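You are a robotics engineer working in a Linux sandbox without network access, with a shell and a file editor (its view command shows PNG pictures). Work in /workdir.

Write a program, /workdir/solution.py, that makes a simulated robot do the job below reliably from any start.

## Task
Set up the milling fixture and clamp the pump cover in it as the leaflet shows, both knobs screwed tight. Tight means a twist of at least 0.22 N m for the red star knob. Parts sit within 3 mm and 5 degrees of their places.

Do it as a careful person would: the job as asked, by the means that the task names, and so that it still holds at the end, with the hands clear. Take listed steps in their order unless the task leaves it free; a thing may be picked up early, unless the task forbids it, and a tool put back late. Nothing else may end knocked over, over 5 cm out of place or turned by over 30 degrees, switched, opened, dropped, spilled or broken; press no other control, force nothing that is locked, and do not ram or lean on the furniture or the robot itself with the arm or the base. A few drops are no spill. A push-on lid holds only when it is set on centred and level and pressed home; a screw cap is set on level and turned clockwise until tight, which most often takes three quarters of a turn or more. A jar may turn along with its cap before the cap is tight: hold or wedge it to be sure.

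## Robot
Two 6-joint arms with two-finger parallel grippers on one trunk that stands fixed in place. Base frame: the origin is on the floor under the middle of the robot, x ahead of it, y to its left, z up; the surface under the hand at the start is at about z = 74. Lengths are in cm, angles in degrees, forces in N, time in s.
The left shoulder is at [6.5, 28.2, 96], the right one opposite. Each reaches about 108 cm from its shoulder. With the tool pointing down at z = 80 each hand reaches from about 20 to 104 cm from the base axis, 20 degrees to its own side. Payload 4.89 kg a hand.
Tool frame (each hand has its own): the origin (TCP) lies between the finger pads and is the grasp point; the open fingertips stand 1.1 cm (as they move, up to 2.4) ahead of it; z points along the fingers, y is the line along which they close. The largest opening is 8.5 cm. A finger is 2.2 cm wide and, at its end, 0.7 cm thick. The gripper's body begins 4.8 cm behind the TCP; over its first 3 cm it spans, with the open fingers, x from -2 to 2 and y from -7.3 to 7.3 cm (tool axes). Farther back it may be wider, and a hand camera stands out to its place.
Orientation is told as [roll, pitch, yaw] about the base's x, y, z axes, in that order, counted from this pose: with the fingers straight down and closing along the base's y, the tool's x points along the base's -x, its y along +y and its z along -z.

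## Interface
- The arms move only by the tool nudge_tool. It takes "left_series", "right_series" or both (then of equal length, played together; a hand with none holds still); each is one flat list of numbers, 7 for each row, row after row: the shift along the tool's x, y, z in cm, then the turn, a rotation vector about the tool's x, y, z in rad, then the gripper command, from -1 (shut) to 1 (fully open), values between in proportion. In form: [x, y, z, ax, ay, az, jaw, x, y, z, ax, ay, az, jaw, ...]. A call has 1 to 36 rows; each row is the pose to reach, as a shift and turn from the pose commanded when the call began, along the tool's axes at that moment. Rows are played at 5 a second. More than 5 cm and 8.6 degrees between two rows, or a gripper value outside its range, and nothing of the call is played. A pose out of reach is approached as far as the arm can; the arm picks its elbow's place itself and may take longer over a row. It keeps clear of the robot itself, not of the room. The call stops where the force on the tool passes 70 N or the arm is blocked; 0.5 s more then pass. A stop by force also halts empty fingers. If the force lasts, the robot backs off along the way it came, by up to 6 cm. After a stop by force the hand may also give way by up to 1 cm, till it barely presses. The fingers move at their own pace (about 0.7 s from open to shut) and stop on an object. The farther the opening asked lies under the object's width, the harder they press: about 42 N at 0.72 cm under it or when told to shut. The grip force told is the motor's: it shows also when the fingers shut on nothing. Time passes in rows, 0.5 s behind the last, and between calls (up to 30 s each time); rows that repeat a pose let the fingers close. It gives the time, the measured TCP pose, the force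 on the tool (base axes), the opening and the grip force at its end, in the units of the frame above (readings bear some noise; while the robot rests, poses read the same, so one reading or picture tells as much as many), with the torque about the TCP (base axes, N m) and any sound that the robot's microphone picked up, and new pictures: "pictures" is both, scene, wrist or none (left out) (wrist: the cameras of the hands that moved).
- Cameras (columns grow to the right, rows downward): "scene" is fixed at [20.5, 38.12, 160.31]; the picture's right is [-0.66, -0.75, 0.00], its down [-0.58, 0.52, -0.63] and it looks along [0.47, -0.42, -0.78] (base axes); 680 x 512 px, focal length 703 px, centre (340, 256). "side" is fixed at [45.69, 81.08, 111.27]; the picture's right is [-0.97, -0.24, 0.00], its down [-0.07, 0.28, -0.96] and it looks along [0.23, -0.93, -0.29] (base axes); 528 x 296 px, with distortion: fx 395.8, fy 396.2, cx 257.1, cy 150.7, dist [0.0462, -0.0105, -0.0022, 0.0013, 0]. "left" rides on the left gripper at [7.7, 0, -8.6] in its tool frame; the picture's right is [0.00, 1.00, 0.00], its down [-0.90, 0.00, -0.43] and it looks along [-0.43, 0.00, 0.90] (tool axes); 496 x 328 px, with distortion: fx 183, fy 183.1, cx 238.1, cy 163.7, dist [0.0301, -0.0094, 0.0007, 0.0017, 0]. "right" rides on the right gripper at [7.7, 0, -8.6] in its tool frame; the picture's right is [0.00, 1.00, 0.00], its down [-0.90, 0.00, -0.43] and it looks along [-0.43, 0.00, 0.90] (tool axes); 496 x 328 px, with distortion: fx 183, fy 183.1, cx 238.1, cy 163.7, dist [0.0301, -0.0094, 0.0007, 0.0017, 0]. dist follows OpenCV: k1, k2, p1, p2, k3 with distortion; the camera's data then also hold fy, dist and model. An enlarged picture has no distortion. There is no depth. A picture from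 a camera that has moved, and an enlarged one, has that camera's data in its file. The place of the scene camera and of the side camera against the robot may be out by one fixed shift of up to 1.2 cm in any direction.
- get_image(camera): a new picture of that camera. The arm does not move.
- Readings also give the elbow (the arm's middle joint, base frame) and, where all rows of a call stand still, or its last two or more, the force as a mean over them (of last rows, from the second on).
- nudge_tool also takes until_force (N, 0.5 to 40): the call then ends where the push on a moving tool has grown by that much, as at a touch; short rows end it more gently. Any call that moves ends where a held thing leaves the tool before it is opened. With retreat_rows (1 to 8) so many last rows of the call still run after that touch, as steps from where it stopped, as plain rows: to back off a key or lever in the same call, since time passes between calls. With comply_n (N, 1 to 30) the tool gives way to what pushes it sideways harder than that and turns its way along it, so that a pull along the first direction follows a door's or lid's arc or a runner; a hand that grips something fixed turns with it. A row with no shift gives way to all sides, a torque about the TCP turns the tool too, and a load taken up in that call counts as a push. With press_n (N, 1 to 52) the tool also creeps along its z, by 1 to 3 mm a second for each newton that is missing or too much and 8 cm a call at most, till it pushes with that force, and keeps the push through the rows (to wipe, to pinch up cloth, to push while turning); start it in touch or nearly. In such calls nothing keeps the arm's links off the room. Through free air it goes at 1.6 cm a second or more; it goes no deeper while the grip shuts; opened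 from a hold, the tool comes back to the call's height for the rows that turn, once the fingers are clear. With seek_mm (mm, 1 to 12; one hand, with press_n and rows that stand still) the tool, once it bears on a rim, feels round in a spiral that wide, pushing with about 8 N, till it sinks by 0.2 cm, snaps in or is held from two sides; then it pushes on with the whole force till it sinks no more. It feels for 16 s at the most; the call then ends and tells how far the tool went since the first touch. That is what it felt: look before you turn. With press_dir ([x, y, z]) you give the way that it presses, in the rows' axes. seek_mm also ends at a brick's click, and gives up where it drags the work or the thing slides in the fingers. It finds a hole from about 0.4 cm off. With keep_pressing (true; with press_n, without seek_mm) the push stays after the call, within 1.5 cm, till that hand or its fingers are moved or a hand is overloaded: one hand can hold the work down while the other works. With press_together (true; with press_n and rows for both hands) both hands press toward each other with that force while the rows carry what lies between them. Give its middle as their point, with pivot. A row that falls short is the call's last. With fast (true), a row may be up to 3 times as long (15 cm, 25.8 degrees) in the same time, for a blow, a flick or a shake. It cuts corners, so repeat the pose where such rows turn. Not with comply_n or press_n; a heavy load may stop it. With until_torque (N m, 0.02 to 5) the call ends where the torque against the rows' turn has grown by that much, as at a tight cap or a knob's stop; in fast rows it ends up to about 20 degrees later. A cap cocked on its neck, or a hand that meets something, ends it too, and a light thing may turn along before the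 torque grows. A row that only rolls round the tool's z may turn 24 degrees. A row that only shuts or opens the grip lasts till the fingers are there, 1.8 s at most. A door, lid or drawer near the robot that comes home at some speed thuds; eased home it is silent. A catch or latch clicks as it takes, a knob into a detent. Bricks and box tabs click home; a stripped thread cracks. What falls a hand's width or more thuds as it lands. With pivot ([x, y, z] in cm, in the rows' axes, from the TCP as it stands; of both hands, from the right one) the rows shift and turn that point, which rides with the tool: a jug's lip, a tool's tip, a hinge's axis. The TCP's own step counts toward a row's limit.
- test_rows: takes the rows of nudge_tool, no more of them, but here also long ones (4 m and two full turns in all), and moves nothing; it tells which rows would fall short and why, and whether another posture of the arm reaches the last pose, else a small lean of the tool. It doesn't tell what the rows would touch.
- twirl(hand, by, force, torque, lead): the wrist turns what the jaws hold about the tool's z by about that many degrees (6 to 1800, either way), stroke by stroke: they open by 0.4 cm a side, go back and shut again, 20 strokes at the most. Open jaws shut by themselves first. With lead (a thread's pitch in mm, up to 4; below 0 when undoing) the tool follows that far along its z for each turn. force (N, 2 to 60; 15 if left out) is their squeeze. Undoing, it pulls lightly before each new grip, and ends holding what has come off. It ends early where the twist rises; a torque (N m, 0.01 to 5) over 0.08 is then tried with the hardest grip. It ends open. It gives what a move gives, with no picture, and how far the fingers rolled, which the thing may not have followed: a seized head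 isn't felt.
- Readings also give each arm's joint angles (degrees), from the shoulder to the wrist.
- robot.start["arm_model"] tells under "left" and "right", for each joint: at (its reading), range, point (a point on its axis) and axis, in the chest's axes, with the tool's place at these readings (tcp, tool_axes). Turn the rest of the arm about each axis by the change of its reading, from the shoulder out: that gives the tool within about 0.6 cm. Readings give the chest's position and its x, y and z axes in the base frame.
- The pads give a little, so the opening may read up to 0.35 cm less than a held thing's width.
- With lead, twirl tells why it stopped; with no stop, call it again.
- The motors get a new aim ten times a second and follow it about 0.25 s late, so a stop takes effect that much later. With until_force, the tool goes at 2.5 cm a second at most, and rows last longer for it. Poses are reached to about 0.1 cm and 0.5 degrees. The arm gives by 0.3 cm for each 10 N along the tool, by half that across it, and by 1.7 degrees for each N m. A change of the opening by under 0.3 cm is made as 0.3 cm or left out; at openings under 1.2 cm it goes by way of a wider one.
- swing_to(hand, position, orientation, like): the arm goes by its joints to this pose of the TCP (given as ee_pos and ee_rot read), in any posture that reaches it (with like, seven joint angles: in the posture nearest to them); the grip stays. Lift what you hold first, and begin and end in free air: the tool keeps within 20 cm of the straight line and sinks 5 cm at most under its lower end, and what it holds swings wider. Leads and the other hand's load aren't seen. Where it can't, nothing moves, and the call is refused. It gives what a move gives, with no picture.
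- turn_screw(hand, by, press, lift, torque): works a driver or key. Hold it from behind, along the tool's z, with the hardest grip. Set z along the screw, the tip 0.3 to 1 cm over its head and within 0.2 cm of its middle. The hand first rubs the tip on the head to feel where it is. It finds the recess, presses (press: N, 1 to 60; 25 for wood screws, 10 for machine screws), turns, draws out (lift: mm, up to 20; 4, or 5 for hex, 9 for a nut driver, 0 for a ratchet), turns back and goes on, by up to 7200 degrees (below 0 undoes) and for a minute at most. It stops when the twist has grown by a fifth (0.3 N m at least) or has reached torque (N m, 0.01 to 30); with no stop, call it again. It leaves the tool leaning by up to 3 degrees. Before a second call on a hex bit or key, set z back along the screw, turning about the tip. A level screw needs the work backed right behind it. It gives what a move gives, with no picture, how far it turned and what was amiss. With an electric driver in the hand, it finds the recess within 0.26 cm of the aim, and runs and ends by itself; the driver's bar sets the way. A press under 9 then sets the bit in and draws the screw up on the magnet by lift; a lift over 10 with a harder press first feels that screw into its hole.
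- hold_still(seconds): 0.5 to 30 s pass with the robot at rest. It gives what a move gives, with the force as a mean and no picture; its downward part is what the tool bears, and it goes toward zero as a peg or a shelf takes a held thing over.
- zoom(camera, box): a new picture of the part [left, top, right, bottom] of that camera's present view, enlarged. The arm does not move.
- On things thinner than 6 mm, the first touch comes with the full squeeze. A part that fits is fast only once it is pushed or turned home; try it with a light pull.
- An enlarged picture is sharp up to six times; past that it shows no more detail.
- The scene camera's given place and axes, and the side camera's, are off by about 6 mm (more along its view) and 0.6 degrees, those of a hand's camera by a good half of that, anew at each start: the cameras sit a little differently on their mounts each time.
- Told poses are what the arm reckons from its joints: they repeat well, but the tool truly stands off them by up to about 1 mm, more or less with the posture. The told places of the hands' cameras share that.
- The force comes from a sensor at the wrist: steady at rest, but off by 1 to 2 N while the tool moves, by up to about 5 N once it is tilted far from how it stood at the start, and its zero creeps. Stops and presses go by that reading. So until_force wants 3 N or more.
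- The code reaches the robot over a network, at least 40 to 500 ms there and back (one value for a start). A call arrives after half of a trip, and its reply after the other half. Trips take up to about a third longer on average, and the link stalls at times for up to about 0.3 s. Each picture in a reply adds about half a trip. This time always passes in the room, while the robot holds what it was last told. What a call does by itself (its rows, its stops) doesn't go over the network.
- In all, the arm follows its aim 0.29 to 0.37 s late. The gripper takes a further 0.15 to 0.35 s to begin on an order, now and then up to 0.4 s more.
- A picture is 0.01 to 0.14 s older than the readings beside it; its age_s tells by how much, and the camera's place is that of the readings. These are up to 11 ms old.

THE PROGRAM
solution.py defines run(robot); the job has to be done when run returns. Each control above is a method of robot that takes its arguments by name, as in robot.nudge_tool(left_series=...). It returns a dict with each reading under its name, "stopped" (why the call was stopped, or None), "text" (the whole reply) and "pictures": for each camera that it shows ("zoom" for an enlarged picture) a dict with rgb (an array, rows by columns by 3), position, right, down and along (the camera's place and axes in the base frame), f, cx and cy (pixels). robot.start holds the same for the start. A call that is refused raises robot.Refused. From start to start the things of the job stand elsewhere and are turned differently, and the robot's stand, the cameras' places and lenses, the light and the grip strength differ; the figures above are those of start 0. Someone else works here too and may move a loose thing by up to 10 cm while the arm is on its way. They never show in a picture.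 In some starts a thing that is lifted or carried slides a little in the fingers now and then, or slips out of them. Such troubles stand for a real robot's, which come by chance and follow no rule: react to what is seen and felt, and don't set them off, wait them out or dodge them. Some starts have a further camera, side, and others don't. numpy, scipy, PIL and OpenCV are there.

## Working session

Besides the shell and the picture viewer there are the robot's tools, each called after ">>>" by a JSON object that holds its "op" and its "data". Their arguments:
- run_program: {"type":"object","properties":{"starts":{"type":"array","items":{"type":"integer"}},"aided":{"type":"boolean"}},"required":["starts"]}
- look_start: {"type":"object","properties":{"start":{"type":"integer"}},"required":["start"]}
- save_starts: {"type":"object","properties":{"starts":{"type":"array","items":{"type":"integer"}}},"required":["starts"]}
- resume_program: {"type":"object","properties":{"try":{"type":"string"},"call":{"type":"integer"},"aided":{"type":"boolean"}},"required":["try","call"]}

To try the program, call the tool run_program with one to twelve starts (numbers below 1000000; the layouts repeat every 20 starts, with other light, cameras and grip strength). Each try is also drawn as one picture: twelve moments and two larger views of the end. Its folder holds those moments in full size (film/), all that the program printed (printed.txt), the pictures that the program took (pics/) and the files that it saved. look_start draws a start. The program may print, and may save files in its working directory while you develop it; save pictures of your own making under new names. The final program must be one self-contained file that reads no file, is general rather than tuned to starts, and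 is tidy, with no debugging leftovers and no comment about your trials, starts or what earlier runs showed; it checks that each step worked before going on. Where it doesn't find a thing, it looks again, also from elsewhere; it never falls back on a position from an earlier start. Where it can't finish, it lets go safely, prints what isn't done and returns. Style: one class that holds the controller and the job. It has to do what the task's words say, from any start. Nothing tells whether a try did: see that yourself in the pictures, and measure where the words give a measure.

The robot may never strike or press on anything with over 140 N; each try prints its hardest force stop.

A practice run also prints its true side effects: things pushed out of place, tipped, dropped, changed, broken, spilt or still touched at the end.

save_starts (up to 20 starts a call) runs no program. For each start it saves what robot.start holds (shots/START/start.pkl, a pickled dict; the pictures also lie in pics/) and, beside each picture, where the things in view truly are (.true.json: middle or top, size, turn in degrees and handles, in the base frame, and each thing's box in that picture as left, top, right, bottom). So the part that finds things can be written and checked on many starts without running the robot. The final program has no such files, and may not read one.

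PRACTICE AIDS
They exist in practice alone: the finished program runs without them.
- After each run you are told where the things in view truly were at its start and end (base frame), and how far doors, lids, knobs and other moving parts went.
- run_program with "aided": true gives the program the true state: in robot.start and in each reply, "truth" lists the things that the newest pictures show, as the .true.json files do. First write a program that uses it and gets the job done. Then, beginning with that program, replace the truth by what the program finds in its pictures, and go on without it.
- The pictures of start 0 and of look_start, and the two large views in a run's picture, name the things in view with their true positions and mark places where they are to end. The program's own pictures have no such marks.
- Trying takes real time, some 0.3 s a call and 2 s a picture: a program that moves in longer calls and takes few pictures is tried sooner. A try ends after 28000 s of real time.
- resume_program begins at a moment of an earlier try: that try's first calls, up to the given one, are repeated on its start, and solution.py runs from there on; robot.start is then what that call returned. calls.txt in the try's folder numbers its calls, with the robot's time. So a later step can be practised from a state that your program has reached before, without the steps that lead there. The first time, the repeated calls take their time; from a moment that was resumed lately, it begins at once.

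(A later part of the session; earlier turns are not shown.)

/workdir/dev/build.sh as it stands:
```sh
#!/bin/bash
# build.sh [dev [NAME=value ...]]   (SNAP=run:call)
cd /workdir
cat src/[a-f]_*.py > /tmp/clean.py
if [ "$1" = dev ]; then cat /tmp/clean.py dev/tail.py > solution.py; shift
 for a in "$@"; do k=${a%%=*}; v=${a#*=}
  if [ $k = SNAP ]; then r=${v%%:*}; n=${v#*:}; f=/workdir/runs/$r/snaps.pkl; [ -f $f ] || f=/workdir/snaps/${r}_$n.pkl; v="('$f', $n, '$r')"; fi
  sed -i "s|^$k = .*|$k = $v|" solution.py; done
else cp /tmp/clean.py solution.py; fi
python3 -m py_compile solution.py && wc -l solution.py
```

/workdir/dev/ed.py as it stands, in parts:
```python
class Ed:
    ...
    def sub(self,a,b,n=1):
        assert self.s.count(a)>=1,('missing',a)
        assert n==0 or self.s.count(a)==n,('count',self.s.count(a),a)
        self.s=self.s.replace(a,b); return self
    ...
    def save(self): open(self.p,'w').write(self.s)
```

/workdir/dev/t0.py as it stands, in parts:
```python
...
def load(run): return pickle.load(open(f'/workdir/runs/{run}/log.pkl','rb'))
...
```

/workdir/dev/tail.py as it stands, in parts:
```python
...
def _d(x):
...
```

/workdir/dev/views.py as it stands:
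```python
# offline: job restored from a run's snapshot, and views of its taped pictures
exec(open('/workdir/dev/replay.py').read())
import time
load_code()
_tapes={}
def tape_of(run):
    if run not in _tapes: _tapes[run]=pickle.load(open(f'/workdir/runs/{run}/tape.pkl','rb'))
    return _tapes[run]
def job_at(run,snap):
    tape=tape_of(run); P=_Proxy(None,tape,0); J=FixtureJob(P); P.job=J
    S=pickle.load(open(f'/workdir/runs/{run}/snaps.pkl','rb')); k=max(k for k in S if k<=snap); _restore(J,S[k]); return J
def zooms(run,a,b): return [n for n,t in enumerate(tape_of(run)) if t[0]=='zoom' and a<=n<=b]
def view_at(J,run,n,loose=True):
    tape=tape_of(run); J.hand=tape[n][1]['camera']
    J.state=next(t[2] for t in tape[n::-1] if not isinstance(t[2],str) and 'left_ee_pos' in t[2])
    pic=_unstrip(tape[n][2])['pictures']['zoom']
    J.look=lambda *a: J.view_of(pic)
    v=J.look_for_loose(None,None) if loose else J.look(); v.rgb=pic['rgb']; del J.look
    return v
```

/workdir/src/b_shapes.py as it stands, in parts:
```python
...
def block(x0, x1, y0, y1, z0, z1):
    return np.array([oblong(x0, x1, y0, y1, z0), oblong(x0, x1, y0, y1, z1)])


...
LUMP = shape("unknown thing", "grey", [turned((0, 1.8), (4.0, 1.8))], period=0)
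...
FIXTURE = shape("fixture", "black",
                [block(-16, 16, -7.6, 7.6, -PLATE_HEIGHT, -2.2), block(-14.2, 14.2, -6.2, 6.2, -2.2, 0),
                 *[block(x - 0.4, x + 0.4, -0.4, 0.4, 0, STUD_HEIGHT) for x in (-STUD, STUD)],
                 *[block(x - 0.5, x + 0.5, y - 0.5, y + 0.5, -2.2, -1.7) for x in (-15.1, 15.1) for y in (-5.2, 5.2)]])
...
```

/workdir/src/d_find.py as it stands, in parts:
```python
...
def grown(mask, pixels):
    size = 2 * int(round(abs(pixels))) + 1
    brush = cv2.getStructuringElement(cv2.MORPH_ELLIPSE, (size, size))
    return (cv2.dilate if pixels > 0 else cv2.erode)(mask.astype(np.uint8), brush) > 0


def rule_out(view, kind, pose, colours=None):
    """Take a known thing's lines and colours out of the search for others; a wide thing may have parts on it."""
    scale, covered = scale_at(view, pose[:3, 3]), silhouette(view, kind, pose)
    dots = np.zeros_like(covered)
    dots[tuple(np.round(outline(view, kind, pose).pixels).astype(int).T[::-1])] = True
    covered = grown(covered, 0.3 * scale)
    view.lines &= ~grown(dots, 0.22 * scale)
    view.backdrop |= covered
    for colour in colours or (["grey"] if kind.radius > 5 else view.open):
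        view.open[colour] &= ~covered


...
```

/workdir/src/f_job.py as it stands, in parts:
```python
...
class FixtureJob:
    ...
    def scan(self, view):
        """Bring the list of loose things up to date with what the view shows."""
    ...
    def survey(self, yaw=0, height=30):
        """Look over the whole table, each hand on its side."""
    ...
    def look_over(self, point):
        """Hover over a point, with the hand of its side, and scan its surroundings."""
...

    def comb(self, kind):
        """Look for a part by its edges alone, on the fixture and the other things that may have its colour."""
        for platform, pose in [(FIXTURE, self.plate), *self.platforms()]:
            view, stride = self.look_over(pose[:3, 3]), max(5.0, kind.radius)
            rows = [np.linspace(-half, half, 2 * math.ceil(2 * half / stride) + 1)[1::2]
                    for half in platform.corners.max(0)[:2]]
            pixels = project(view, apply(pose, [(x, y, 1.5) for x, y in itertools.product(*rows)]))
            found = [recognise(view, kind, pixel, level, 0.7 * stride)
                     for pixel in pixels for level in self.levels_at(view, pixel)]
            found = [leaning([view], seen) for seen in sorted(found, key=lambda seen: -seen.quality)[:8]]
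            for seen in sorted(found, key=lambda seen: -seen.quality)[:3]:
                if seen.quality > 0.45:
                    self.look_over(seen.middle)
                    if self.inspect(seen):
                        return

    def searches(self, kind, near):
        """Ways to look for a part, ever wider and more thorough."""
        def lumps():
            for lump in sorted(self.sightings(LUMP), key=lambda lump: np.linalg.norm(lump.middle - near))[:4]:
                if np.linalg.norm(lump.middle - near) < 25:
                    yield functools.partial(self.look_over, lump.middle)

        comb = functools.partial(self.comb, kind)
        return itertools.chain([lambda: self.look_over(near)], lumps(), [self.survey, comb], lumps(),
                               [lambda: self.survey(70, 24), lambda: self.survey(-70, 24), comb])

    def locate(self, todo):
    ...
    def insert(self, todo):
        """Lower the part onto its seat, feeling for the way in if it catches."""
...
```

View /tmp/s.png

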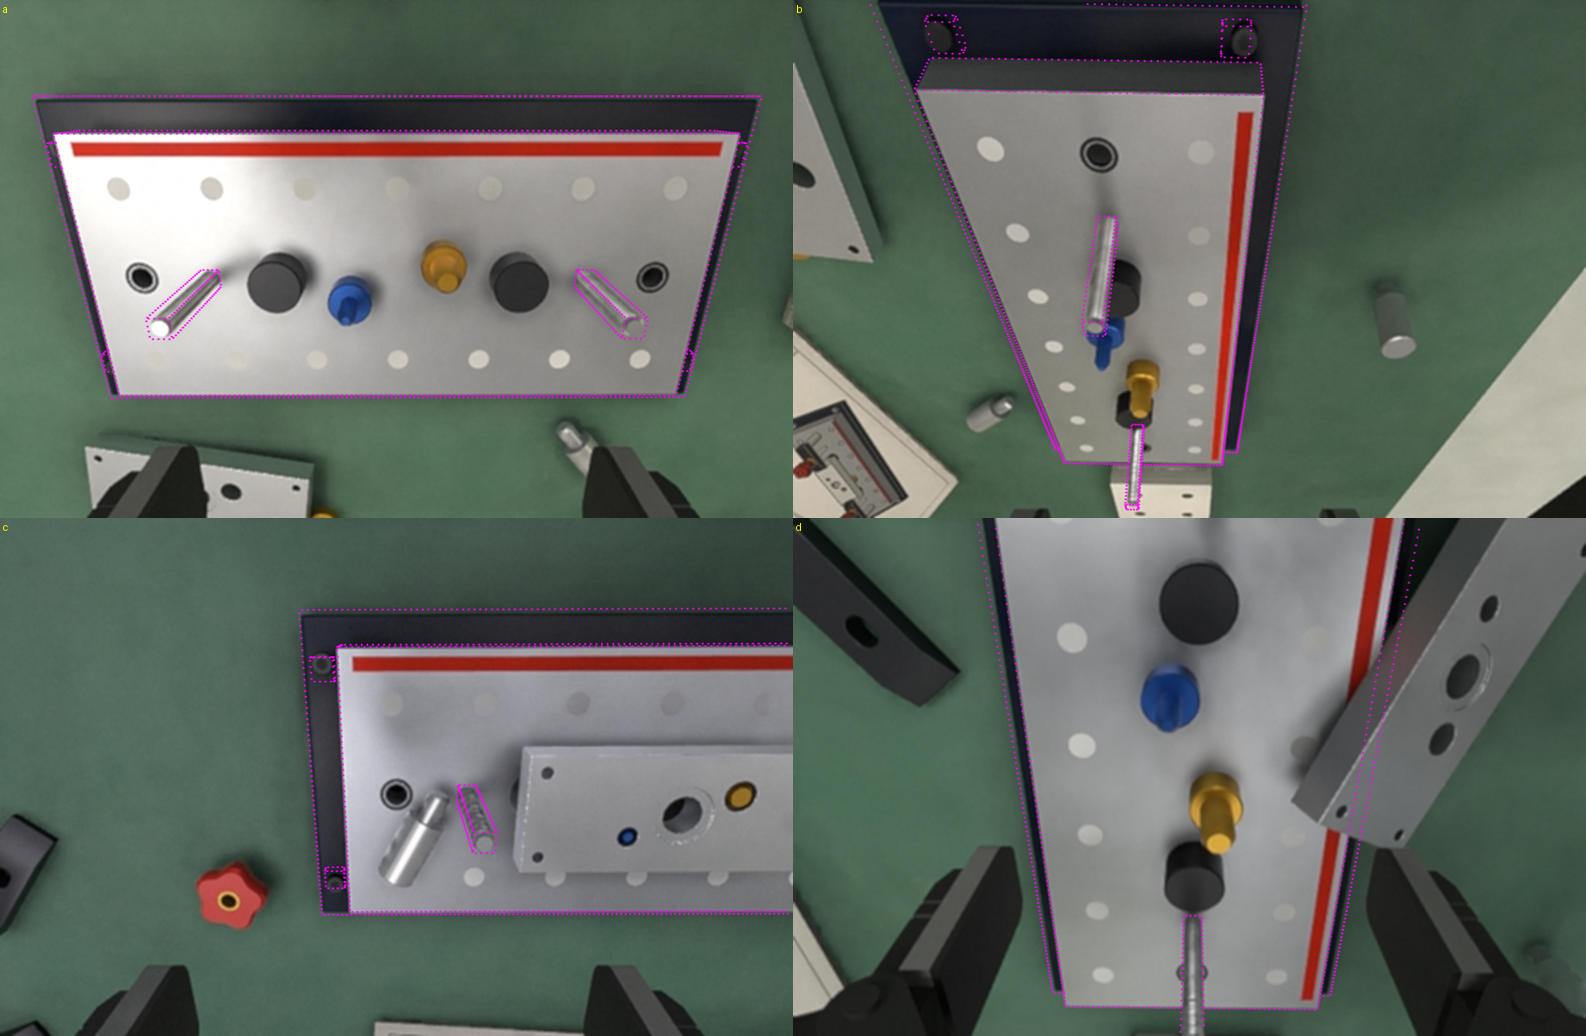

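```bash
cd /workdir && cat > /tmp/e4.py <<'EOF'
import sys; sys.path.insert(0,'/workdir/dev')
from ed import Ed
e=Ed('b_shapes.py')
e.sub('block(-16, 16, -7.6, 7.6,','block(-15.9, 15.9, -7.5, 7.5,').save()
e=Ed('d_find.py')
e.sub('grown(dots, 0.22 * scale)','grown(dots, (0.3 if kind is FIXTURE else 0.22) * scale)').save()
e=Ed('f_job.py')
e.sub('def comb(self, kind):','def comb(self, kind, ahead):')
e.sub('self.look_over(pose[:3, 3]), max','self.look_over(pose[:3, 3] + (ahead, 0, 0)), max')
e.sub('''        comb = functools.partial(self.comb, kind)
        return itertools.chain([lambda: self.look_over(near)], lumps(), [self.survey, comb], lumps(),
                               [lambda: self.survey(70, 24), lambda: self.survey(-70, 24), comb])''','''        return itertools.chain([lambda: self.look_over(near)], lumps(),
                               [self.survey, lambda: self.comb(kind, 3), lambda: self.comb(kind, -4)], lumps(),
                               [lambda: self.survey(70, 24), lambda: self.survey(-70, 24)])''')
e.save()
EOF
python3 /tmp/e4.py
cat > /tmp/t3.py <<'EOF'
exec(open('/workdir/dev/views.py').read())
import re
for run in sys.argv[1:]:
    S=pickle.load(open(f'/workdir/runs/{run}/snaps.pkl','rb')); k=min(S); J=job_at(run,k); old=J.loose; J.loose=[]; t=time.time()
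    for n in zooms(run,0,k)[-10:]: J.scan(view_at(J,run,n))
    out=[]
    for o in old:
        m=[s for s in J.loose if s.kind is o.kind and np.linalg.norm(s.middle-o.middle)<0.5]
        if not m: out.append('LOST '+_d(o))
    for s in J.loose:
        if not [o for o in old if s.kind is o.kind and np.linalg.norm(s.middle-o.middle)<0.5]: out.append('NEW '+_d(s))
    print(run,round(time.time()-t),len([s for s in J.loose if s.kind is not LUMP]),'minq %.2f'%min(s.quality for s in J.loose if s.kind is not LUMP),out,flush=True)
    _tapes.clear()
EOF
export OMP_NUM_THREADS=1; (timeout 570 python3 /tmp/t3.py 021_start6{0,1,2,3,4,5} 014_start4{0,1,2,4} &  timeout 570 python3 /tmp/t3.py 021_start{66,67,68,69,70,71} 014_start{17,52,53,55}; wait)
```

```text
021_start60 36 14 minq 0.68 []
021_start66 48 14 minq 0.76 []
021_start61 36 14 minq 0.67 []
021_start67 50 14 minq 0.68 []
021_start62 53 15 minq 0.62 ['NEW <strap [91.4  21.45 75.36] tilt 103 yaw 157 q 0.62>']
021_start68 58 14 minq 0.76 []
021_start63 62 14 minq 0.67 []
021_start69 42 14 minq 0.60 []
021_start64 46 14 minq 0.63 ['LOST <strap [64.5   7.18 75.32] tilt 90 yaw -90 q 0.66>']
021_start70 65 15 minq 0.63 []
021_start65 59 15 minq 0.59 ['NEW <washer [99.64 -6.9  75.88] tilt 102 yaw 134 q 0.59>']
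021_start71 46 14 minq 0.68 []Traceback (most recent call last):
  File "/tmp/t3.py", line 4, in <module>
    S=pickle.load(open(f'/workdir/runs/{run}/snaps.pkl','rb')); k=min(S); J=job_at(run,k); old=J.loose; J.loose=[]; t=time.time()
                  ~~~~^^^^^^^^^^^^^^^^^^^^^^^^^^^^^^^^^^^^^^^
FileNotFoundError: [Errno 2] No such file or directory: '/workdir/runs/014_start40/snaps.pkl'
Traceback (most recent call last):
  File "/tmp/t3.py", line 4, in <module>
    S=pickle.load(open(f'/workdir/runs/{run}/snaps.pkl','rb')); k=min(S); J=job_at(run,k); old=J.loose; J.loose=[]; t=time.time()
                  ~~~~^^^^^^^^^^^^^^^^^^^^^^^^^^^^^^^^^^^^^^^
FileNotFoundError: [Errno 2] No such file or directory: '/workdir/runs/014_start17/snaps.pkl'
```

```bash
cd /workdir && dev/build.sh dev STRESS=0.8 OVER=0.85 "ONLY='cover post'" STEPS=7 TMAX=1500 DROPS=5
```

```text
1787 solution.py
```

>>> {"op": "run_program", "data": {"starts": [60,61,62,63,64,65,66,67,68,69,70,71]}}

```text
start 60: the program ran to its end; ended at 858 s after 334 calls; force stops 0; side effects: none; picture: runs/022_start60/film.png
truly, at the start (base frame, cm): rest pad middle [85.4, 23.2, 75.5], turned -165.0 degrees; heel post middle [63.5, 23.3, 76.3], turned 59.0 degrees; rest pad middle [79.3, 28.3, 75.5], turned -32.0 degrees; heel post middle [90.7, 26.5, 76.3], turned -26.0 degrees; large locating pin middle [87.2, 16.5, 76.3], turned 163.0 degrees; small locating pin middle [58.5, 23.7, 76.3], turned -96.0 degrees; aluminium pump cover middle [55.7, 11.9, 74.8], turned -177.0 degrees; strap clamp middle [56.2, -32.3, 74.6], turned 151.0 degrees; thick washer middle [73.5, -38.7, 74.4], turned 5.0 degrees; strap clamp middle [57.0, -9.4, 74.6], turned -165.0 degrees; thick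 washer middle [58.0, 5.1, 74.4], turned 26.0 degrees; red star knob middle [81.8, -19.0, 75.1], turned 77.0 degrees; red star knob middle [72.4, -15.0, 75.1], turned -71.0 degrees; white pin stand middle [71.5, 33.0, 75.0], turned -90.0 degrees
truly, at the end (base frame, cm): rest pad middle [72.5, 10.4, 77.5], turned 107.0 degrees; heel post middle [72.5, 16.8, 78.3], turned -2.0 degrees; rest pad middle [72.5, -0.4, 77.5], turned -115.0 degrees; heel post middle [72.5, -6.8, 78.3], turned -162.0 degrees; large locating pin middle [71.7, 7.0, 78.3], turned 79.0 degrees; small locating pin middle [73.4, 2.8, 78.3], turned -179.0 degrees; aluminium pump cover middle [72.4, 5.1, 79.8], turned -90.0 degrees; strap clamp middle [56.2, -32.3, 74.6], turned 151.0 degrees; thick washer middle [73.5, -38.7, 74.4], turned 5.0 degrees; strap clamp middle [57.0, -9.4, 74.6], turned -165.0 degrees; thick washer middle [58.0, 5.1, 74.4], turned 26.0 degrees; red star knob middle [81.8, -19.0, 75.1], turned 77.0 degrees; red star knob middle [72.4, -15.0, 75.1], turned -71.0 degrees; leaflet middle [101.2, -2.4, 87.3], turned -92.0 degrees; white pin stand middle [71.5, 33.0, 75.0], turned -90.0 degrees

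start 61: the program ran to its end; ended at 1626 s after 548 calls; force stops 0; side effects: none; picture: runs/022_start61/film.png
truly, at the start (base frame, cm): rest pad middle [76.9, 24.3, 75.5], turned 146.0 degrees; heel post middle [79.0, 29.3, 76.3], turned 22.0 degrees; rest pad middle [74.5, 6.2, 75.5], turned 42.0 degrees; heel post middle [43.7, 13.7, 76.3], turned -149.0 degrees; large locating pin middle [78.5, 12.5, 76.3], turned -170.0 degrees; small locating pin middle [48.2, 29.0, 76.3], turned -95.0 degrees; aluminium pump cover middle [47.1, -5.9, 74.8], turned -145.0 degrees; strap clamp middle [75.5, -3.9, 74.6], turned -52.0 degrees; thick washer middle [74.7, -19.6, 74.4], turned -74.0 degrees; strap clamp middle [63.3, -21.5, 74.6], turned 169.0 degrees; thick washer middle [71.0, -29.5, 74.4], turned -111.0 degrees; red star knob middle [82.3, -34.4, 75.1], turned 77.0 degrees; red star knob middle [69.5, -39.9, 75.1], turned -148.0 degrees; white pin stand middle [61.5, 28.0, 75.0], turned -90.0 degrees
truly, at the end (base frame, cm): rest pad middle [62.5, 5.4, 77.5], turned -151.0 degrees; heel post middle [79.0, 29.3, 76.3], turned 22.0 degrees; rest pad middle [62.5, -5.4, 77.5], turned -167.0 degrees; heel post middle [43.7, 13.7, 76.3], turned -149.0 degrees; large locating pin middle [61.7, 2.0, 78.3], turned 103.0 degrees; small locating pin middle [63.4, -2.2, 78.3], turned -11.0 degrees; aluminium pump cover middle [62.3, 9.0, 79.2], turned -38.0 degrees; strap clamp middle [75.5, -3.9, 74.6], turned -52.0 degrees; thick washer middle [74.7, -19.6, 74.4], turned -74.0 degrees; strap clamp middle [63.3, -21.5, 74.6], turned 169.0 degrees; thick washer middle [71.0, -29.5, 74.4], turned -111.0 degrees; red star knob middle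 [82.3, -34.4, 75.1], turned 77.0 degrees; red star knob middle [69.5, -39.9, 75.1], turned -148.0 degrees; white pin stand middle [61.5, 28.2, 75.0], turned -90.0 degrees

start 62: the program ran to its end; ended at 1491 s after 441 calls; force stops 0; side effects: none; picture: runs/022_start62/film.png
truly, at the start (base frame, cm): rest pad middle [80.9, 15.8, 75.5], turned -92.0 degrees; heel post middle [56.9, 32.5, 76.3], turned 69.0 degrees; rest pad middle [79.0, -11.1, 75.5], turned 122.0 degrees; heel post middle [83.4, 43.7, 76.3], turned 167.0 degrees; large locating pin middle [82.0, 27.9, 76.3], turned 86.0 degrees; small locating pin middle [76.0, 5.6, 76.3], turned 137.0 degrees; aluminium pump cover middle [52.8, -0.3, 74.8], turned -2.0 degrees; strap clamp middle [55.5, -34.3, 74.6], turned -86.0 degrees; thick washer middle [69.9, -34.0, 74.4], turned -23.0 degrees; strap clamp middle [58.6, -22.2, 74.6], turned 96.0 degrees; thick washer middle [51.5, -15.0, 74.4], turned 108.0 degrees; red star knob middle [73.9, -26.3, 75.1], turned 60.0 degrees; red star knob middle [69.4, -40.6, 75.1], turned -168.0 degrees; white pin stand middle [66.5, 28.0, 75.0], turned -90.0 degrees
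truly, at the end (base frame, cm): rest pad middle [67.5, 5.4, 77.5], turned -170.0 degrees; heel post middle [69.0, 8.6, 78.3], turned -148.0 degrees; rest pad middle [67.5, -5.4, 77.5], turned -155.0 degrees; heel post middle [67.5, 11.8, 78.3], turned -101.0 degrees; large locating pin middle [66.7, 2.0, 78.3], turned -152.0 degrees; small locating pin middle [68.4, -2.2, 78.3], turned 57.0 degrees; aluminium pump cover middle [67.5, 0.0, 79.8], turned -90.0 degrees; strap clamp middle [55.5, -34.3, 74.6], turned -86.0 degrees; thick washer middle [69.9, -34.0, 74.4], turned -23.0 degrees; strap clamp middle [58.6, -22.2, 74.6], turned 96.0 degrees; thick washer middle [51.5, -15.0, 74.4], turned 108.0 degrees; red star knob middle [73.9, -26.3, 75.1], turned 60.0 degrees; red star knob middle [69.4, -40.6, 75.1], turned -168.0 degrees; white pin stand middle [66.5, 28.0, 75.0], turned -90.0 degrees

start 63: the program ran to its end; ended at 864 s after 295 calls; force stops 0; side effects: none; picture: runs/022_start63/film.png
truly, at the start (base frame, cm): rest pad middle [41.8, 8.3, 75.5], turned 167.0 degrees; heel post middle [69.0, 11.0, 74.9], turned -50.0 degrees; rest pad middle [71.3, 17.9, 75.5], turned 93.0 degrees; heel post middle [42.7, -1.8, 76.3], turned 160.0 degrees; large locating pin middle [69.7, 43.2, 76.3], turned -158.0 degrees; small locating pin middle [37.9, 3.7, 76.3], turned 144.0 degrees; aluminium pump cover middle [47.0, -24.4, 74.8], turned 151.0 degrees; strap clamp middle [61.1, -32.2, 74.6], turned -114.0 degrees; thick washer middle [71.1, -5.8, 74.4], turned -73.0 degrees; strap clamp middle [51.2, -41.5, 74.6], turned 93.0 degrees; thick washer middle [76.6, -38.2, 74.4], turned -180.0 degrees; red star knob middle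 [36.3, -25.8, 75.1], turned 19.0 degrees; red star knob middle [57.4, -41.7, 75.1], turned 77.0 degrees; white pin stand middle [56.5, 28.0, 75.0], turned -90.0 degrees; leaflet middle [88.7, 4.8, 87.3], turned -83.0 degrees
truly, at the end (base frame, cm): rest pad middle [57.5, 5.4, 77.5], turned -43.0 degrees; heel post middle [57.5, -11.8, 78.3], turned -77.0 degrees; rest pad middle [57.5, -5.4, 77.5], turned 9.0 degrees; heel post middle [57.5, 11.8, 78.3], turned -150.0 degrees; large locating pin middle [56.7, 2.0, 78.3], turned -81.0 degrees; small locating pin middle [58.4, -2.2, 78.3], turned 82.0 degrees; aluminium pump cover middle [57.5, -0.1, 79.8], turned -90.0 degrees; strap clamp middle [61.1, -32.2, 74.6], turned -114.0 degrees; thick washer middle [71.1, -5.8, 74.4], turned -73.0 degrees; strap clamp middle [51.2, -41.5, 74.6], turned 93.0 degrees; thick washer middle [76.6, -38.2, 74.4], turned -180.0 degrees; red star knob middle [36.3, -25.8, 75.1], turned 19.0 degrees; red star knob middle [57.4, -41.7, 75.1], turned 77.0 degrees; leaflet middle [88.7, 4.8, 87.3], turned -83.0 degrees; white pin stand middle [56.5, 28.0, 75.0], turned -90.0 degrees

start 64: the program ran to its end; ended at 1215 s after 437 calls; force stops 0; side effects: none; picture: runs/022_start64/film.png
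truly, at the start (base frame, cm): rest pad middle [70.4, 13.5, 75.5], turned 92.0 degrees; heel post middle [39.4, 5.5, 76.3], turned -123.0 degrees; rest pad middle [69.9, 25.7, 75.5], turned 128.0 degrees; heel post middle [48.9, 5.5, 76.3], turned 72.0 degrees; large locating pin middle [72.3, 2.2, 76.3], turned -145.0 degrees; small locating pin middle [36.9, 32.6, 76.3], turned -118.0 degrees; aluminium pump cover middle [36.4, -7.6, 74.8], turned -84.0 degrees; strap clamp middle [61.9, -41.2, 74.6], turned 158.0 degrees; thick washer middle [71.9, -8.6, 74.4], turned -7.0 degrees; strap clamp middle [63.6, -30.0, 74.6], turned 88.0 degrees; thick washer middle [47.9, -24.4, 74.4], turned 143.0 degrees; red star knob middle [63.6, -20.3, 75.1], turned 38.0 degrees; red star knob middle [48.2, -8.1, 75.1], turned 121.0 degrees; white pin stand middle [56.5, 28.0, 75.0], turned -90.0 degrees; leaflet middle [90.2, 3.1, 87.3], turned -91.0 degrees
truly, at the end (base frame, cm): rest pad middle [57.5, 5.4, 77.5], turned 17.0 degrees; heel post middle [57.5, 11.8, 78.3], turned 102.0 degrees; rest pad middle [57.5, -5.4, 77.5], turned -146.0 degrees; heel post middle [57.5, -11.8, 78.3], turned -14.0 degrees; large locating pin middle [56.7, 2.0, 78.3], turned 142.0 degrees; small locating pin middle [58.4, -2.2, 78.3], turned -29.0 degrees; aluminium pump cover middle [57.5, 0.0, 79.8], turned -90.0 degrees; strap clamp middle [61.9, -41.2, 74.6], turned 158.0 degrees; thick washer middle [71.9, -8.6, 74.4], turned -7.0 degrees; strap clamp middle [63.6, -30.0, 74.6], turned 88.0 degrees; thick washer middle [48.1, -25.4, 74.4], turned 152.0 degrees; red star knob middle [63.6, -20.3, 75.1], turned 38.0 degrees; red star knob middle [48.2, -8.1, 75.1], turned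 121.0 degrees; leaflet middle [90.2, 3.1, 87.3], turned -91.0 degrees; white pin stand middle [56.5, 28.0, 75.0], turned -90.0 degrees

start 65: the program ran to its end; ended at 818 s after 233 calls; force stops 0; side effects: none; picture: runs/022_start65/film.png
truly, at the start (base frame, cm): rest pad middle [80.8, 32.8, 75.5], turned -39.0 degrees; heel post middle [61.4, 42.3, 76.3], turned -11.0 degrees; rest pad middle [77.3, 22.8, 75.5], turned -118.0 degrees; heel post middle [59.7, 29.6, 76.3], turned -64.0 degrees; large locating pin middle [59.6, 23.9, 76.3], turned -156.0 degrees; small locating pin middle [80.7, 28.5, 76.3], turned -5.0 degrees; aluminium pump cover middle [54.8, 11.5, 74.8], turned 156.0 degrees; strap clamp middle [81.6, -35.1, 74.6], turned -23.0 degrees; thick washer middle [73.5, -22.6, 74.4], turned -54.0 degrees; strap clamp middle [89.7, -11.2, 74.6], turned 170.0 degrees; thick washer middle [83.9, 2.2, 74.4], turned 72.0 degrees; red star knob middle [87.6, -26.7, 75.1], turned -97.0 degrees; red star knob middle [59.8, -9.1, 75.1], turned 75.0 degrees; white pin stand middle [71.5, 33.0, 75.0], turned -90.0 degrees
truly, at the end (base frame, cm): rest pad middle [72.5, -0.4, 77.5], turned -27.0 degrees; heel post middle [61.4, 42.3, 76.3], turned -11.0 degrees; rest pad middle [72.5, 10.4, 77.5], turned -146.0 degrees; heel post middle [59.7, 29.6, 76.3], turned -64.0 degrees; large locating pin middle [71.8, 7.0, 78.4], turned 101.0 degrees; small locating pin middle [73.4, 2.8, 78.3], turned 82.0 degrees; aluminium pump cover middle [69.6, 6.3, 79.8], turned -98.0 degrees; strap clamp middle [81.6, -35.1, 74.6], turned -23.0 degrees; thick washer middle [73.5, -22.6, 74.4], turned -54.0 degrees; strap clamp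 middle [89.7, -11.2, 74.6], turned 170.0 degrees; thick washer middle [83.9, 2.2, 74.4], turned 72.0 degrees; red star knob middle [87.6, -26.7, 75.1], turned -97.0 degrees; red star knob middle [59.8, -9.1, 75.1], turned 75.0 degrees; white pin stand middle [71.5, 33.0, 75.0], turned -90.0 degrees

start 66: the program ran to its end; ended at 1470 s after 456 calls; force stops 0; side effects: none; picture: runs/022_start66/film.png
truly, at the start (base frame, cm): rest pad middle [86.0, 22.1, 75.5], turned -174.0 degrees; heel post middle [62.8, 25.1, 76.3], turned -165.0 degrees; rest pad middle [49.4, 4.6, 75.5], turned 26.0 degrees; heel post middle [82.8, 30.2, 76.3], turned -24.0 degrees; large locating pin middle [81.1, 36.3, 76.3], turned 177.0 degrees; small locating pin middle [56.8, 25.7, 76.3], turned 13.0 degrees; aluminium pump cover middle [57.5, 13.2, 74.8], turned 81.0 degrees; strap clamp middle [54.8, -7.7, 74.6], turned -74.0 degrees; thick washer middle [65.4, -38.7, 74.4], turned -64.0 degrees; strap clamp middle [79.7, -33.4, 74.6], turned 117.0 degrees; thick washer middle [86.1, -7.0, 74.4], turned -69.0 degrees; red star knob middle [74.9, -25.1, 75.1], turned 119.0 degrees; red star knob middle [52.5, -19.1, 75.1], turned 179.0 degrees; white pin stand middle [71.5, 28.0, 75.0], turned -90.0 degrees
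truly, at the end (base frame, cm): rest pad middle [72.5, 5.4, 77.5], turned 104.0 degrees; heel post middle [72.5, 11.8, 78.3], turned 111.0 degrees; rest pad middle [72.5, -5.4, 77.5], turned 113.0 degrees; heel post middle [72.5, -11.8, 78.3], turned -109.0 degrees; large locating pin middle [71.7, 2.0, 78.3], turned 89.0 degrees; small locating pin middle [73.4, -2.2, 78.3], turned -70.0 degrees; aluminium pump cover middle [72.6, 0.0, 79.8], turned -90.0 degrees; strap clamp middle [54.8, -7.7, 74.6], turned -74.0 degrees; thick washer middle [65.4, -38.7, 74.4], turned -64.0 degrees; strap clamp middle [79.7, -33.4, 74.6], turned 117.0 degrees; thick washer middle [86.1, -7.0, 74.4], turned -69.0 degrees; red star knob middle [74.9, -25.1, 75.1], turned 119.0 degrees; red star knob middle [52.5, -19.1, 75.1], turned 179.0 degrees; leaflet middle [101.4, -3.1, 87.3], turned -91.0 degrees; white pin stand middle [71.5, 28.0, 75.0], turned -90.0 degrees

start 67: the program ran to its end; ended at 1472 s after 511 calls; force stops 0; side effects: none; picture: runs/022_start67/film.png
truly, at the start (base frame, cm): rest pad middle [62.6, 34.7, 75.5], turned 160.0 degrees; heel post middle [44.7, 8.5, 76.3], turned -126.0 degrees; rest pad middle [76.1, 11.7, 75.5], turned -97.0 degrees; heel post middle [55.5, 11.3, 76.3], turned 176.0 degrees; large locating pin middle [63.1, 8.1, 75.2], turned -4.0 degrees; small locating pin middle [50.2, 32.0, 76.3], turned 175.0 degrees; aluminium pump cover middle [45.8, -3.7, 74.8], turned 134.0 degrees; strap clamp middle [74.1, -31.0, 74.6], turned 164.0 degrees; thick washer middle [46.7, -26.9, 74.4], turned -72.0 degrees; strap clamp middle [72.5, -40.2, 74.6], turned -21.0 degrees; thick washer middle [45.7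, -40.4, 74.4], turned 23.0 degrees; red star knob middle [58.2, -33.7, 75.1], turned -24.0 degrees; red star knob middle [65.0, -41.4, 75.1], turned -89.0 degrees; white pin stand middle [61.5, 18.0, 75.0], turned -90.0 degrees
truly, at the end (base frame, cm): rest pad middle [62.5, -15.4, 77.5], turned 70.0 degrees; heel post middle [62.5, 1.8, 78.3], turned -102.0 degrees; rest pad middle [62.5, -4.6, 77.5], turned -166.0 degrees; heel post middle [62.5, -21.7, 78.3], turned -72.0 degrees; large locating pin middle [61.7, -7.9, 78.3], turned 54.0 degrees; small locating pin middle [63.4, -12.1, 78.3], turned -101.0 degrees; aluminium pump cover middle [62.6, -9.9, 79.8], turned -90.0 degrees; strap clamp middle [74.1, -31.0, 74.6], turned 164.0 degrees; thick washer middle [46.7, -26.9, 74.4], turned -72.0 degrees; strap clamp middle [72.5, -40.2, 74.6], turned -21.0 degrees; thick washer middle [45.7, -40.4, 74.4], turned 23.0 degrees; red star knob middle [58.2, -33.7, 75.1], turned -24.0 degrees; red star knob middle [65.0, -41.4, 75.1], turned -89.0 degrees; leaflet middle [94.5, -0.6, 87.3], turned -80.0 degrees; white pin stand middle [61.5, 18.1, 75.0], turned -90.0 degrees

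start 68: the program ran to its end; ended at 980 s after 310 calls; force stops 0; side effects: none; picture: runs/022_start68/film.png
truly, at the start (base frame, cm): rest pad middle [92.1, 18.8, 75.5], turned 15.0 degrees; heel post middle [78.1, 38.1, 76.3], turned -27.0 degrees; rest pad middle [61.7, -15.0, 75.5], turned 75.0 degrees; heel post middle [88.8, 10.7, 76.3], turned -145.0 degrees; large locating pin middle [80.7, 32.6, 76.3], turned -103.0 degrees; small locating pin middle [61.2, 16.1, 76.3], turned 64.0 degrees; aluminium pump cover middle [55.2, 4.8, 74.8], turned -82.0 degrees; strap clamp middle [87.8, -23.6, 74.6], turned -116.0 degrees; thick washer middle [50.5, -42.0, 74.4], turned -18.0 degrees; strap clamp middle [67.4, -37.6, 74.6], turned 106.0 degrees; thick washer middle [59.5, -8.5, 74.4], turned 50.0 degrees; red star knob middle [84.4, -11.4, 75.1], turned 143.0 degrees; red star knob middle [95.6, -40.7, 75.1], turned 21.0 degrees; white pin stand middle [71.5, 23.0, 75.0], turned -90.0 degrees
truly, at the end (base frame, cm): rest pad middle [72.5, -10.4, 77.5], turned -45.0 degrees; heel post middle [72.5, -16.8, 78.3], turned 57.0 degrees; rest pad middle [72.5, 0.4, 77.5], turned 147.0 degrees; heel post middle [72.5, 6.8, 78.3], turned 159.0 degrees; large locating pin middle [71.7, -3.0, 78.3], turned -20.0 degrees; small locating pin middle [73.4, -7.2, 78.3], turned -21.0 degrees; aluminium pump cover middle [72.4, -5.0, 79.8], turned -90.0 degrees; strap clamp middle [87.8, -23.6, 74.6], turned -116.0 degrees; thick washer middle [50.5, -42.0, 74.4], turned -18.0 degrees; strap clamp middle [67.4, -37.6, 74.6], turned 106.0 degrees; thick washer middle [59.5, -8.5, 74.4], turned 50.0 degrees; red star knob middle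 [84.4, -11.4, 75.1], turned 143.0 degrees; red star knob middle [95.6, -40.7, 75.1], turned 21.0 degrees; leaflet middle [104.2, -6.7, 87.3], turned -89.0 degrees; white pin stand middle [71.5, 23.0, 75.0], turned -90.0 degrees

start 69: the program ran to its end; ended at 1418 s after 469 calls; force stops 0; side effects: none; picture: runs/022_start69/film.png
truly, at the start (base frame, cm): rest pad middle [41.1, 14.6, 75.5], turned -133.0 degrees; heel post middle [40.0, 7.8, 76.3], turned -67.0 degrees; rest pad middle [61.4, 24.4, 75.5], turned -165.0 degrees; heel post middle [51.4, 41.3, 76.3], turned 170.0 degrees; large locating pin middle [60.6, -7.0, 76.3], turned -95.0 degrees; small locating pin middle [69.5, 5.2, 76.3], turned -176.0 degrees; aluminium pump cover middle [36.0, -5.2, 74.8], turned 128.0 degrees; strap clamp middle [61.6, -29.4, 74.6], turned -168.0 degrees; thick washer middle [47.8, -39.3, 74.4], turned 110.0 degrees; strap clamp middle [42.2, -29.3, 74.6], turned 169.0 degrees; thick washer middle [30.0, -16.0, 74.4], turned 24.0 degrees; red star knob middle [36.3, -20.7, 75.1], turned 136.0 degrees; red star knob middle [37.9, -34.8, 75.1], turned 4.0 degrees; white pin stand middle [49.5, 25.8, 75.0], turned -86.0 degrees; leaflet middle [83.4, -1.7, 87.3], turned -95.0 degrees
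truly, at the end (base frame, cm): rest pad middle [52.5, 0.4, 77.5], turned 155.0 degrees; heel post middle [52.5, 6.8, 78.3], turned -133.0 degrees; rest pad middle [52.5, -10.4, 77.5], turned 152.0 degrees; heel post middle [52.5, -16.8, 78.3], turned -97.0 degrees; large locating pin middle [51.7, -3.0, 78.3], turned 172.0 degrees; small locating pin middle [53.4, -7.2, 78.3], turned 116.0 degrees; aluminium pump cover middle [52.6, -4.9, 79.8], turned -90.0 degrees; strap clamp middle [61.8, -29.5, 74.6], turned -164.0 degrees; thick washer middle [47.8, -39.3, 74.4], turned 110.0 degrees; strap clamp middle [42.2, -29.3, 74.6], turned 169.0 degrees; thick washer middle [30.0, -16.0, 74.4], turned 24.0 degrees; red star knob middle [36.3, -20.7, 75.1], turned 136.0 degrees; red star knob middle [37.9, -34.8, 75.1], turned 4.0 degrees; leaflet middle [83.4, -1.7, 87.3], turned -95.0 degrees; white pin stand middle [49.5, 25.8, 75.0], turned -86.0 degrees

start 70: the program ran to its end; ended at 1218 s after 398 calls; force stops 0; side effects: none; picture: runs/022_start70/film.png
truly, at the start (base frame, cm): rest pad middle [53.8, 30.0, 75.5], turned -167.0 degrees; heel post middle [67.7, 19.9, 76.3], turned -134.0 degrees; rest pad middle [45.4, 7.4, 75.5], turned 12.0 degrees; heel post middle [50.0, 9.9, 76.3], turned -174.0 degrees; large locating pin middle [56.5, 32.6, 76.3], turned 114.0 degrees; small locating pin middle [53.8, -4.4, 76.3], turned -102.0 degrees; aluminium pump cover middle [45.9, -22.1, 74.8], turned -120.0 degrees; strap clamp middle [68.1, -33.4, 74.6], turned -39.0 degrees; thick washer middle [48.7, -6.5, 74.4], turned -170.0 degrees; strap clamp middle [80.9, -38.0, 74.6], turned -68.0 degrees; thick washer middle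 [53.0, -46.3, 74.4], turned -27.0 degrees; red star knob middle [68.6, -20.7, 75.1], turned 37.0 degrees; red star knob middle [62.1, -45.4, 75.1], turned -136.0 degrees; white pin stand middle [66.4, 31.1, 75.0], turned -85.0 degrees; leaflet middle [89.4, 7.0, 87.3], turned -94.0 degrees
truly, at the end (base frame, cm): rest pad middle [62.5, -5.3, 77.5], turned 78.0 degrees; heel post middle [62.5, -11.8, 78.3], turned -98.0 degrees; rest pad middle [62.5, 5.4, 77.5], turned -67.0 degrees; heel post middle [62.5, 11.8, 78.3], turned 114.0 degrees; large locating pin middle [61.7, 2.0, 78.3], turned -157.0 degrees; small locating pin middle [63.4, -2.2, 78.3], turned 169.0 degrees; aluminium pump cover middle [62.4, 0.0, 79.8], turned -90.0 degrees; strap clamp middle [68.1, -33.4, 74.6], turned -39.0 degrees; thick washer middle [48.7, -6.5, 74.4], turned -170.0 degrees; strap clamp middle [80.9, -38.0, 74.6], turned -68.0 degrees; thick washer middle [53.0, -46.3, 74.4], turned -27.0 degrees; red star knob middle [68.6, -20.7, 75.1], turned 37.0 degrees; red star knob middle [62.1, -45.4, 75.1], turned -136.0 degrees; leaflet middle [89.4, 7.0, 87.3], turned -94.0 degrees; white pin stand middle [66.4, 31.1, 75.0], turned -85.0 degrees

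start 71: the program ran to its end; ended at 1233 s after 427 calls; force stops 0; side effects: none; picture: runs/022_start71/film.png
truly, at the start (base frame, cm): rest pad middle [69.8, 15.4, 75.5], turned -123.0 degrees; heel post middle [64.0, 18.9, 76.3], turned -6.0 degrees; rest pad middle [63.1, 38.9, 75.5], turned -59.0 degrees; heel post middle [45.3, 37.0, 76.3], turned -90.0 degrees; large locating pin middle [71.0, 25.8, 76.3], turned 136.0 degrees; small locating pin middle [70.2, 5.2, 76.3], turned 82.0 degrees; aluminium pump cover middle [43.1, 13.5, 74.8], turned -115.0 degrees; strap clamp middle [39.9, -1.3, 74.6], turned 83.0 degrees; thick washer middle [58.9, -23.0, 74.4], turned 128.0 degrees; strap clamp middle [70.7, -8.7, 74.6], turned 68.0 degrees; thick washer middle [53.7, -22.0, 74.4], turned -122.0 degrees; red star knob middle [42.9, -30.1, 75.1], turned 63.0 degrees; red star knob middle [48.7, -20.6, 75.1], turned -80.0 degrees; leaflet middle [88.7, -7.2, 87.3], turned -96.0 degrees; white pin stand middle [56.5, 28.0, 75.0], turned -90.0 degrees
truly, at the end (base frame, cm): rest pad middle [57.5, 5.4, 77.5], turned 159.0 degrees; heel post middle [57.5, 11.8, 78.3], turned -13.0 degrees; rest pad middle [57.5, -5.4, 77.5], turned 29.0 degrees; heel post middle [57.5, -11.8, 78.3], turned -125.0 degrees; large locating pin middle [56.7, 2.1, 78.3], turned -138.0 degrees; small locating pin middle [58.4, -2.1, 78.3], turned 13.0 degrees; aluminium pump cover middle [57.5, 0.1, 79.8], turned -90.0 degrees; strap clamp middle [39.8, -1.3, 74.6], turned 83.0 degrees; thick washer middle [58.9, -23.1, 74.4], turned 128.0 degrees; strap clamp middle [70.7, -8.7, 74.6], turned 68.0 degrees; thick washer middle [53.5, -22.3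, 74.4], turned -120.0 degrees; red star knob middle [42.9, -30.1, 75.1], turned 63.0 degrees; red star knob middle [48.7, -20.6, 75.1], turned -80.0 degrees; leaflet middle [88.7, -7.2, 87.3], turned -96.0 degrees; white pin stand middle [56.5, 28.0, 75.0], turned -90.0 degrees
```

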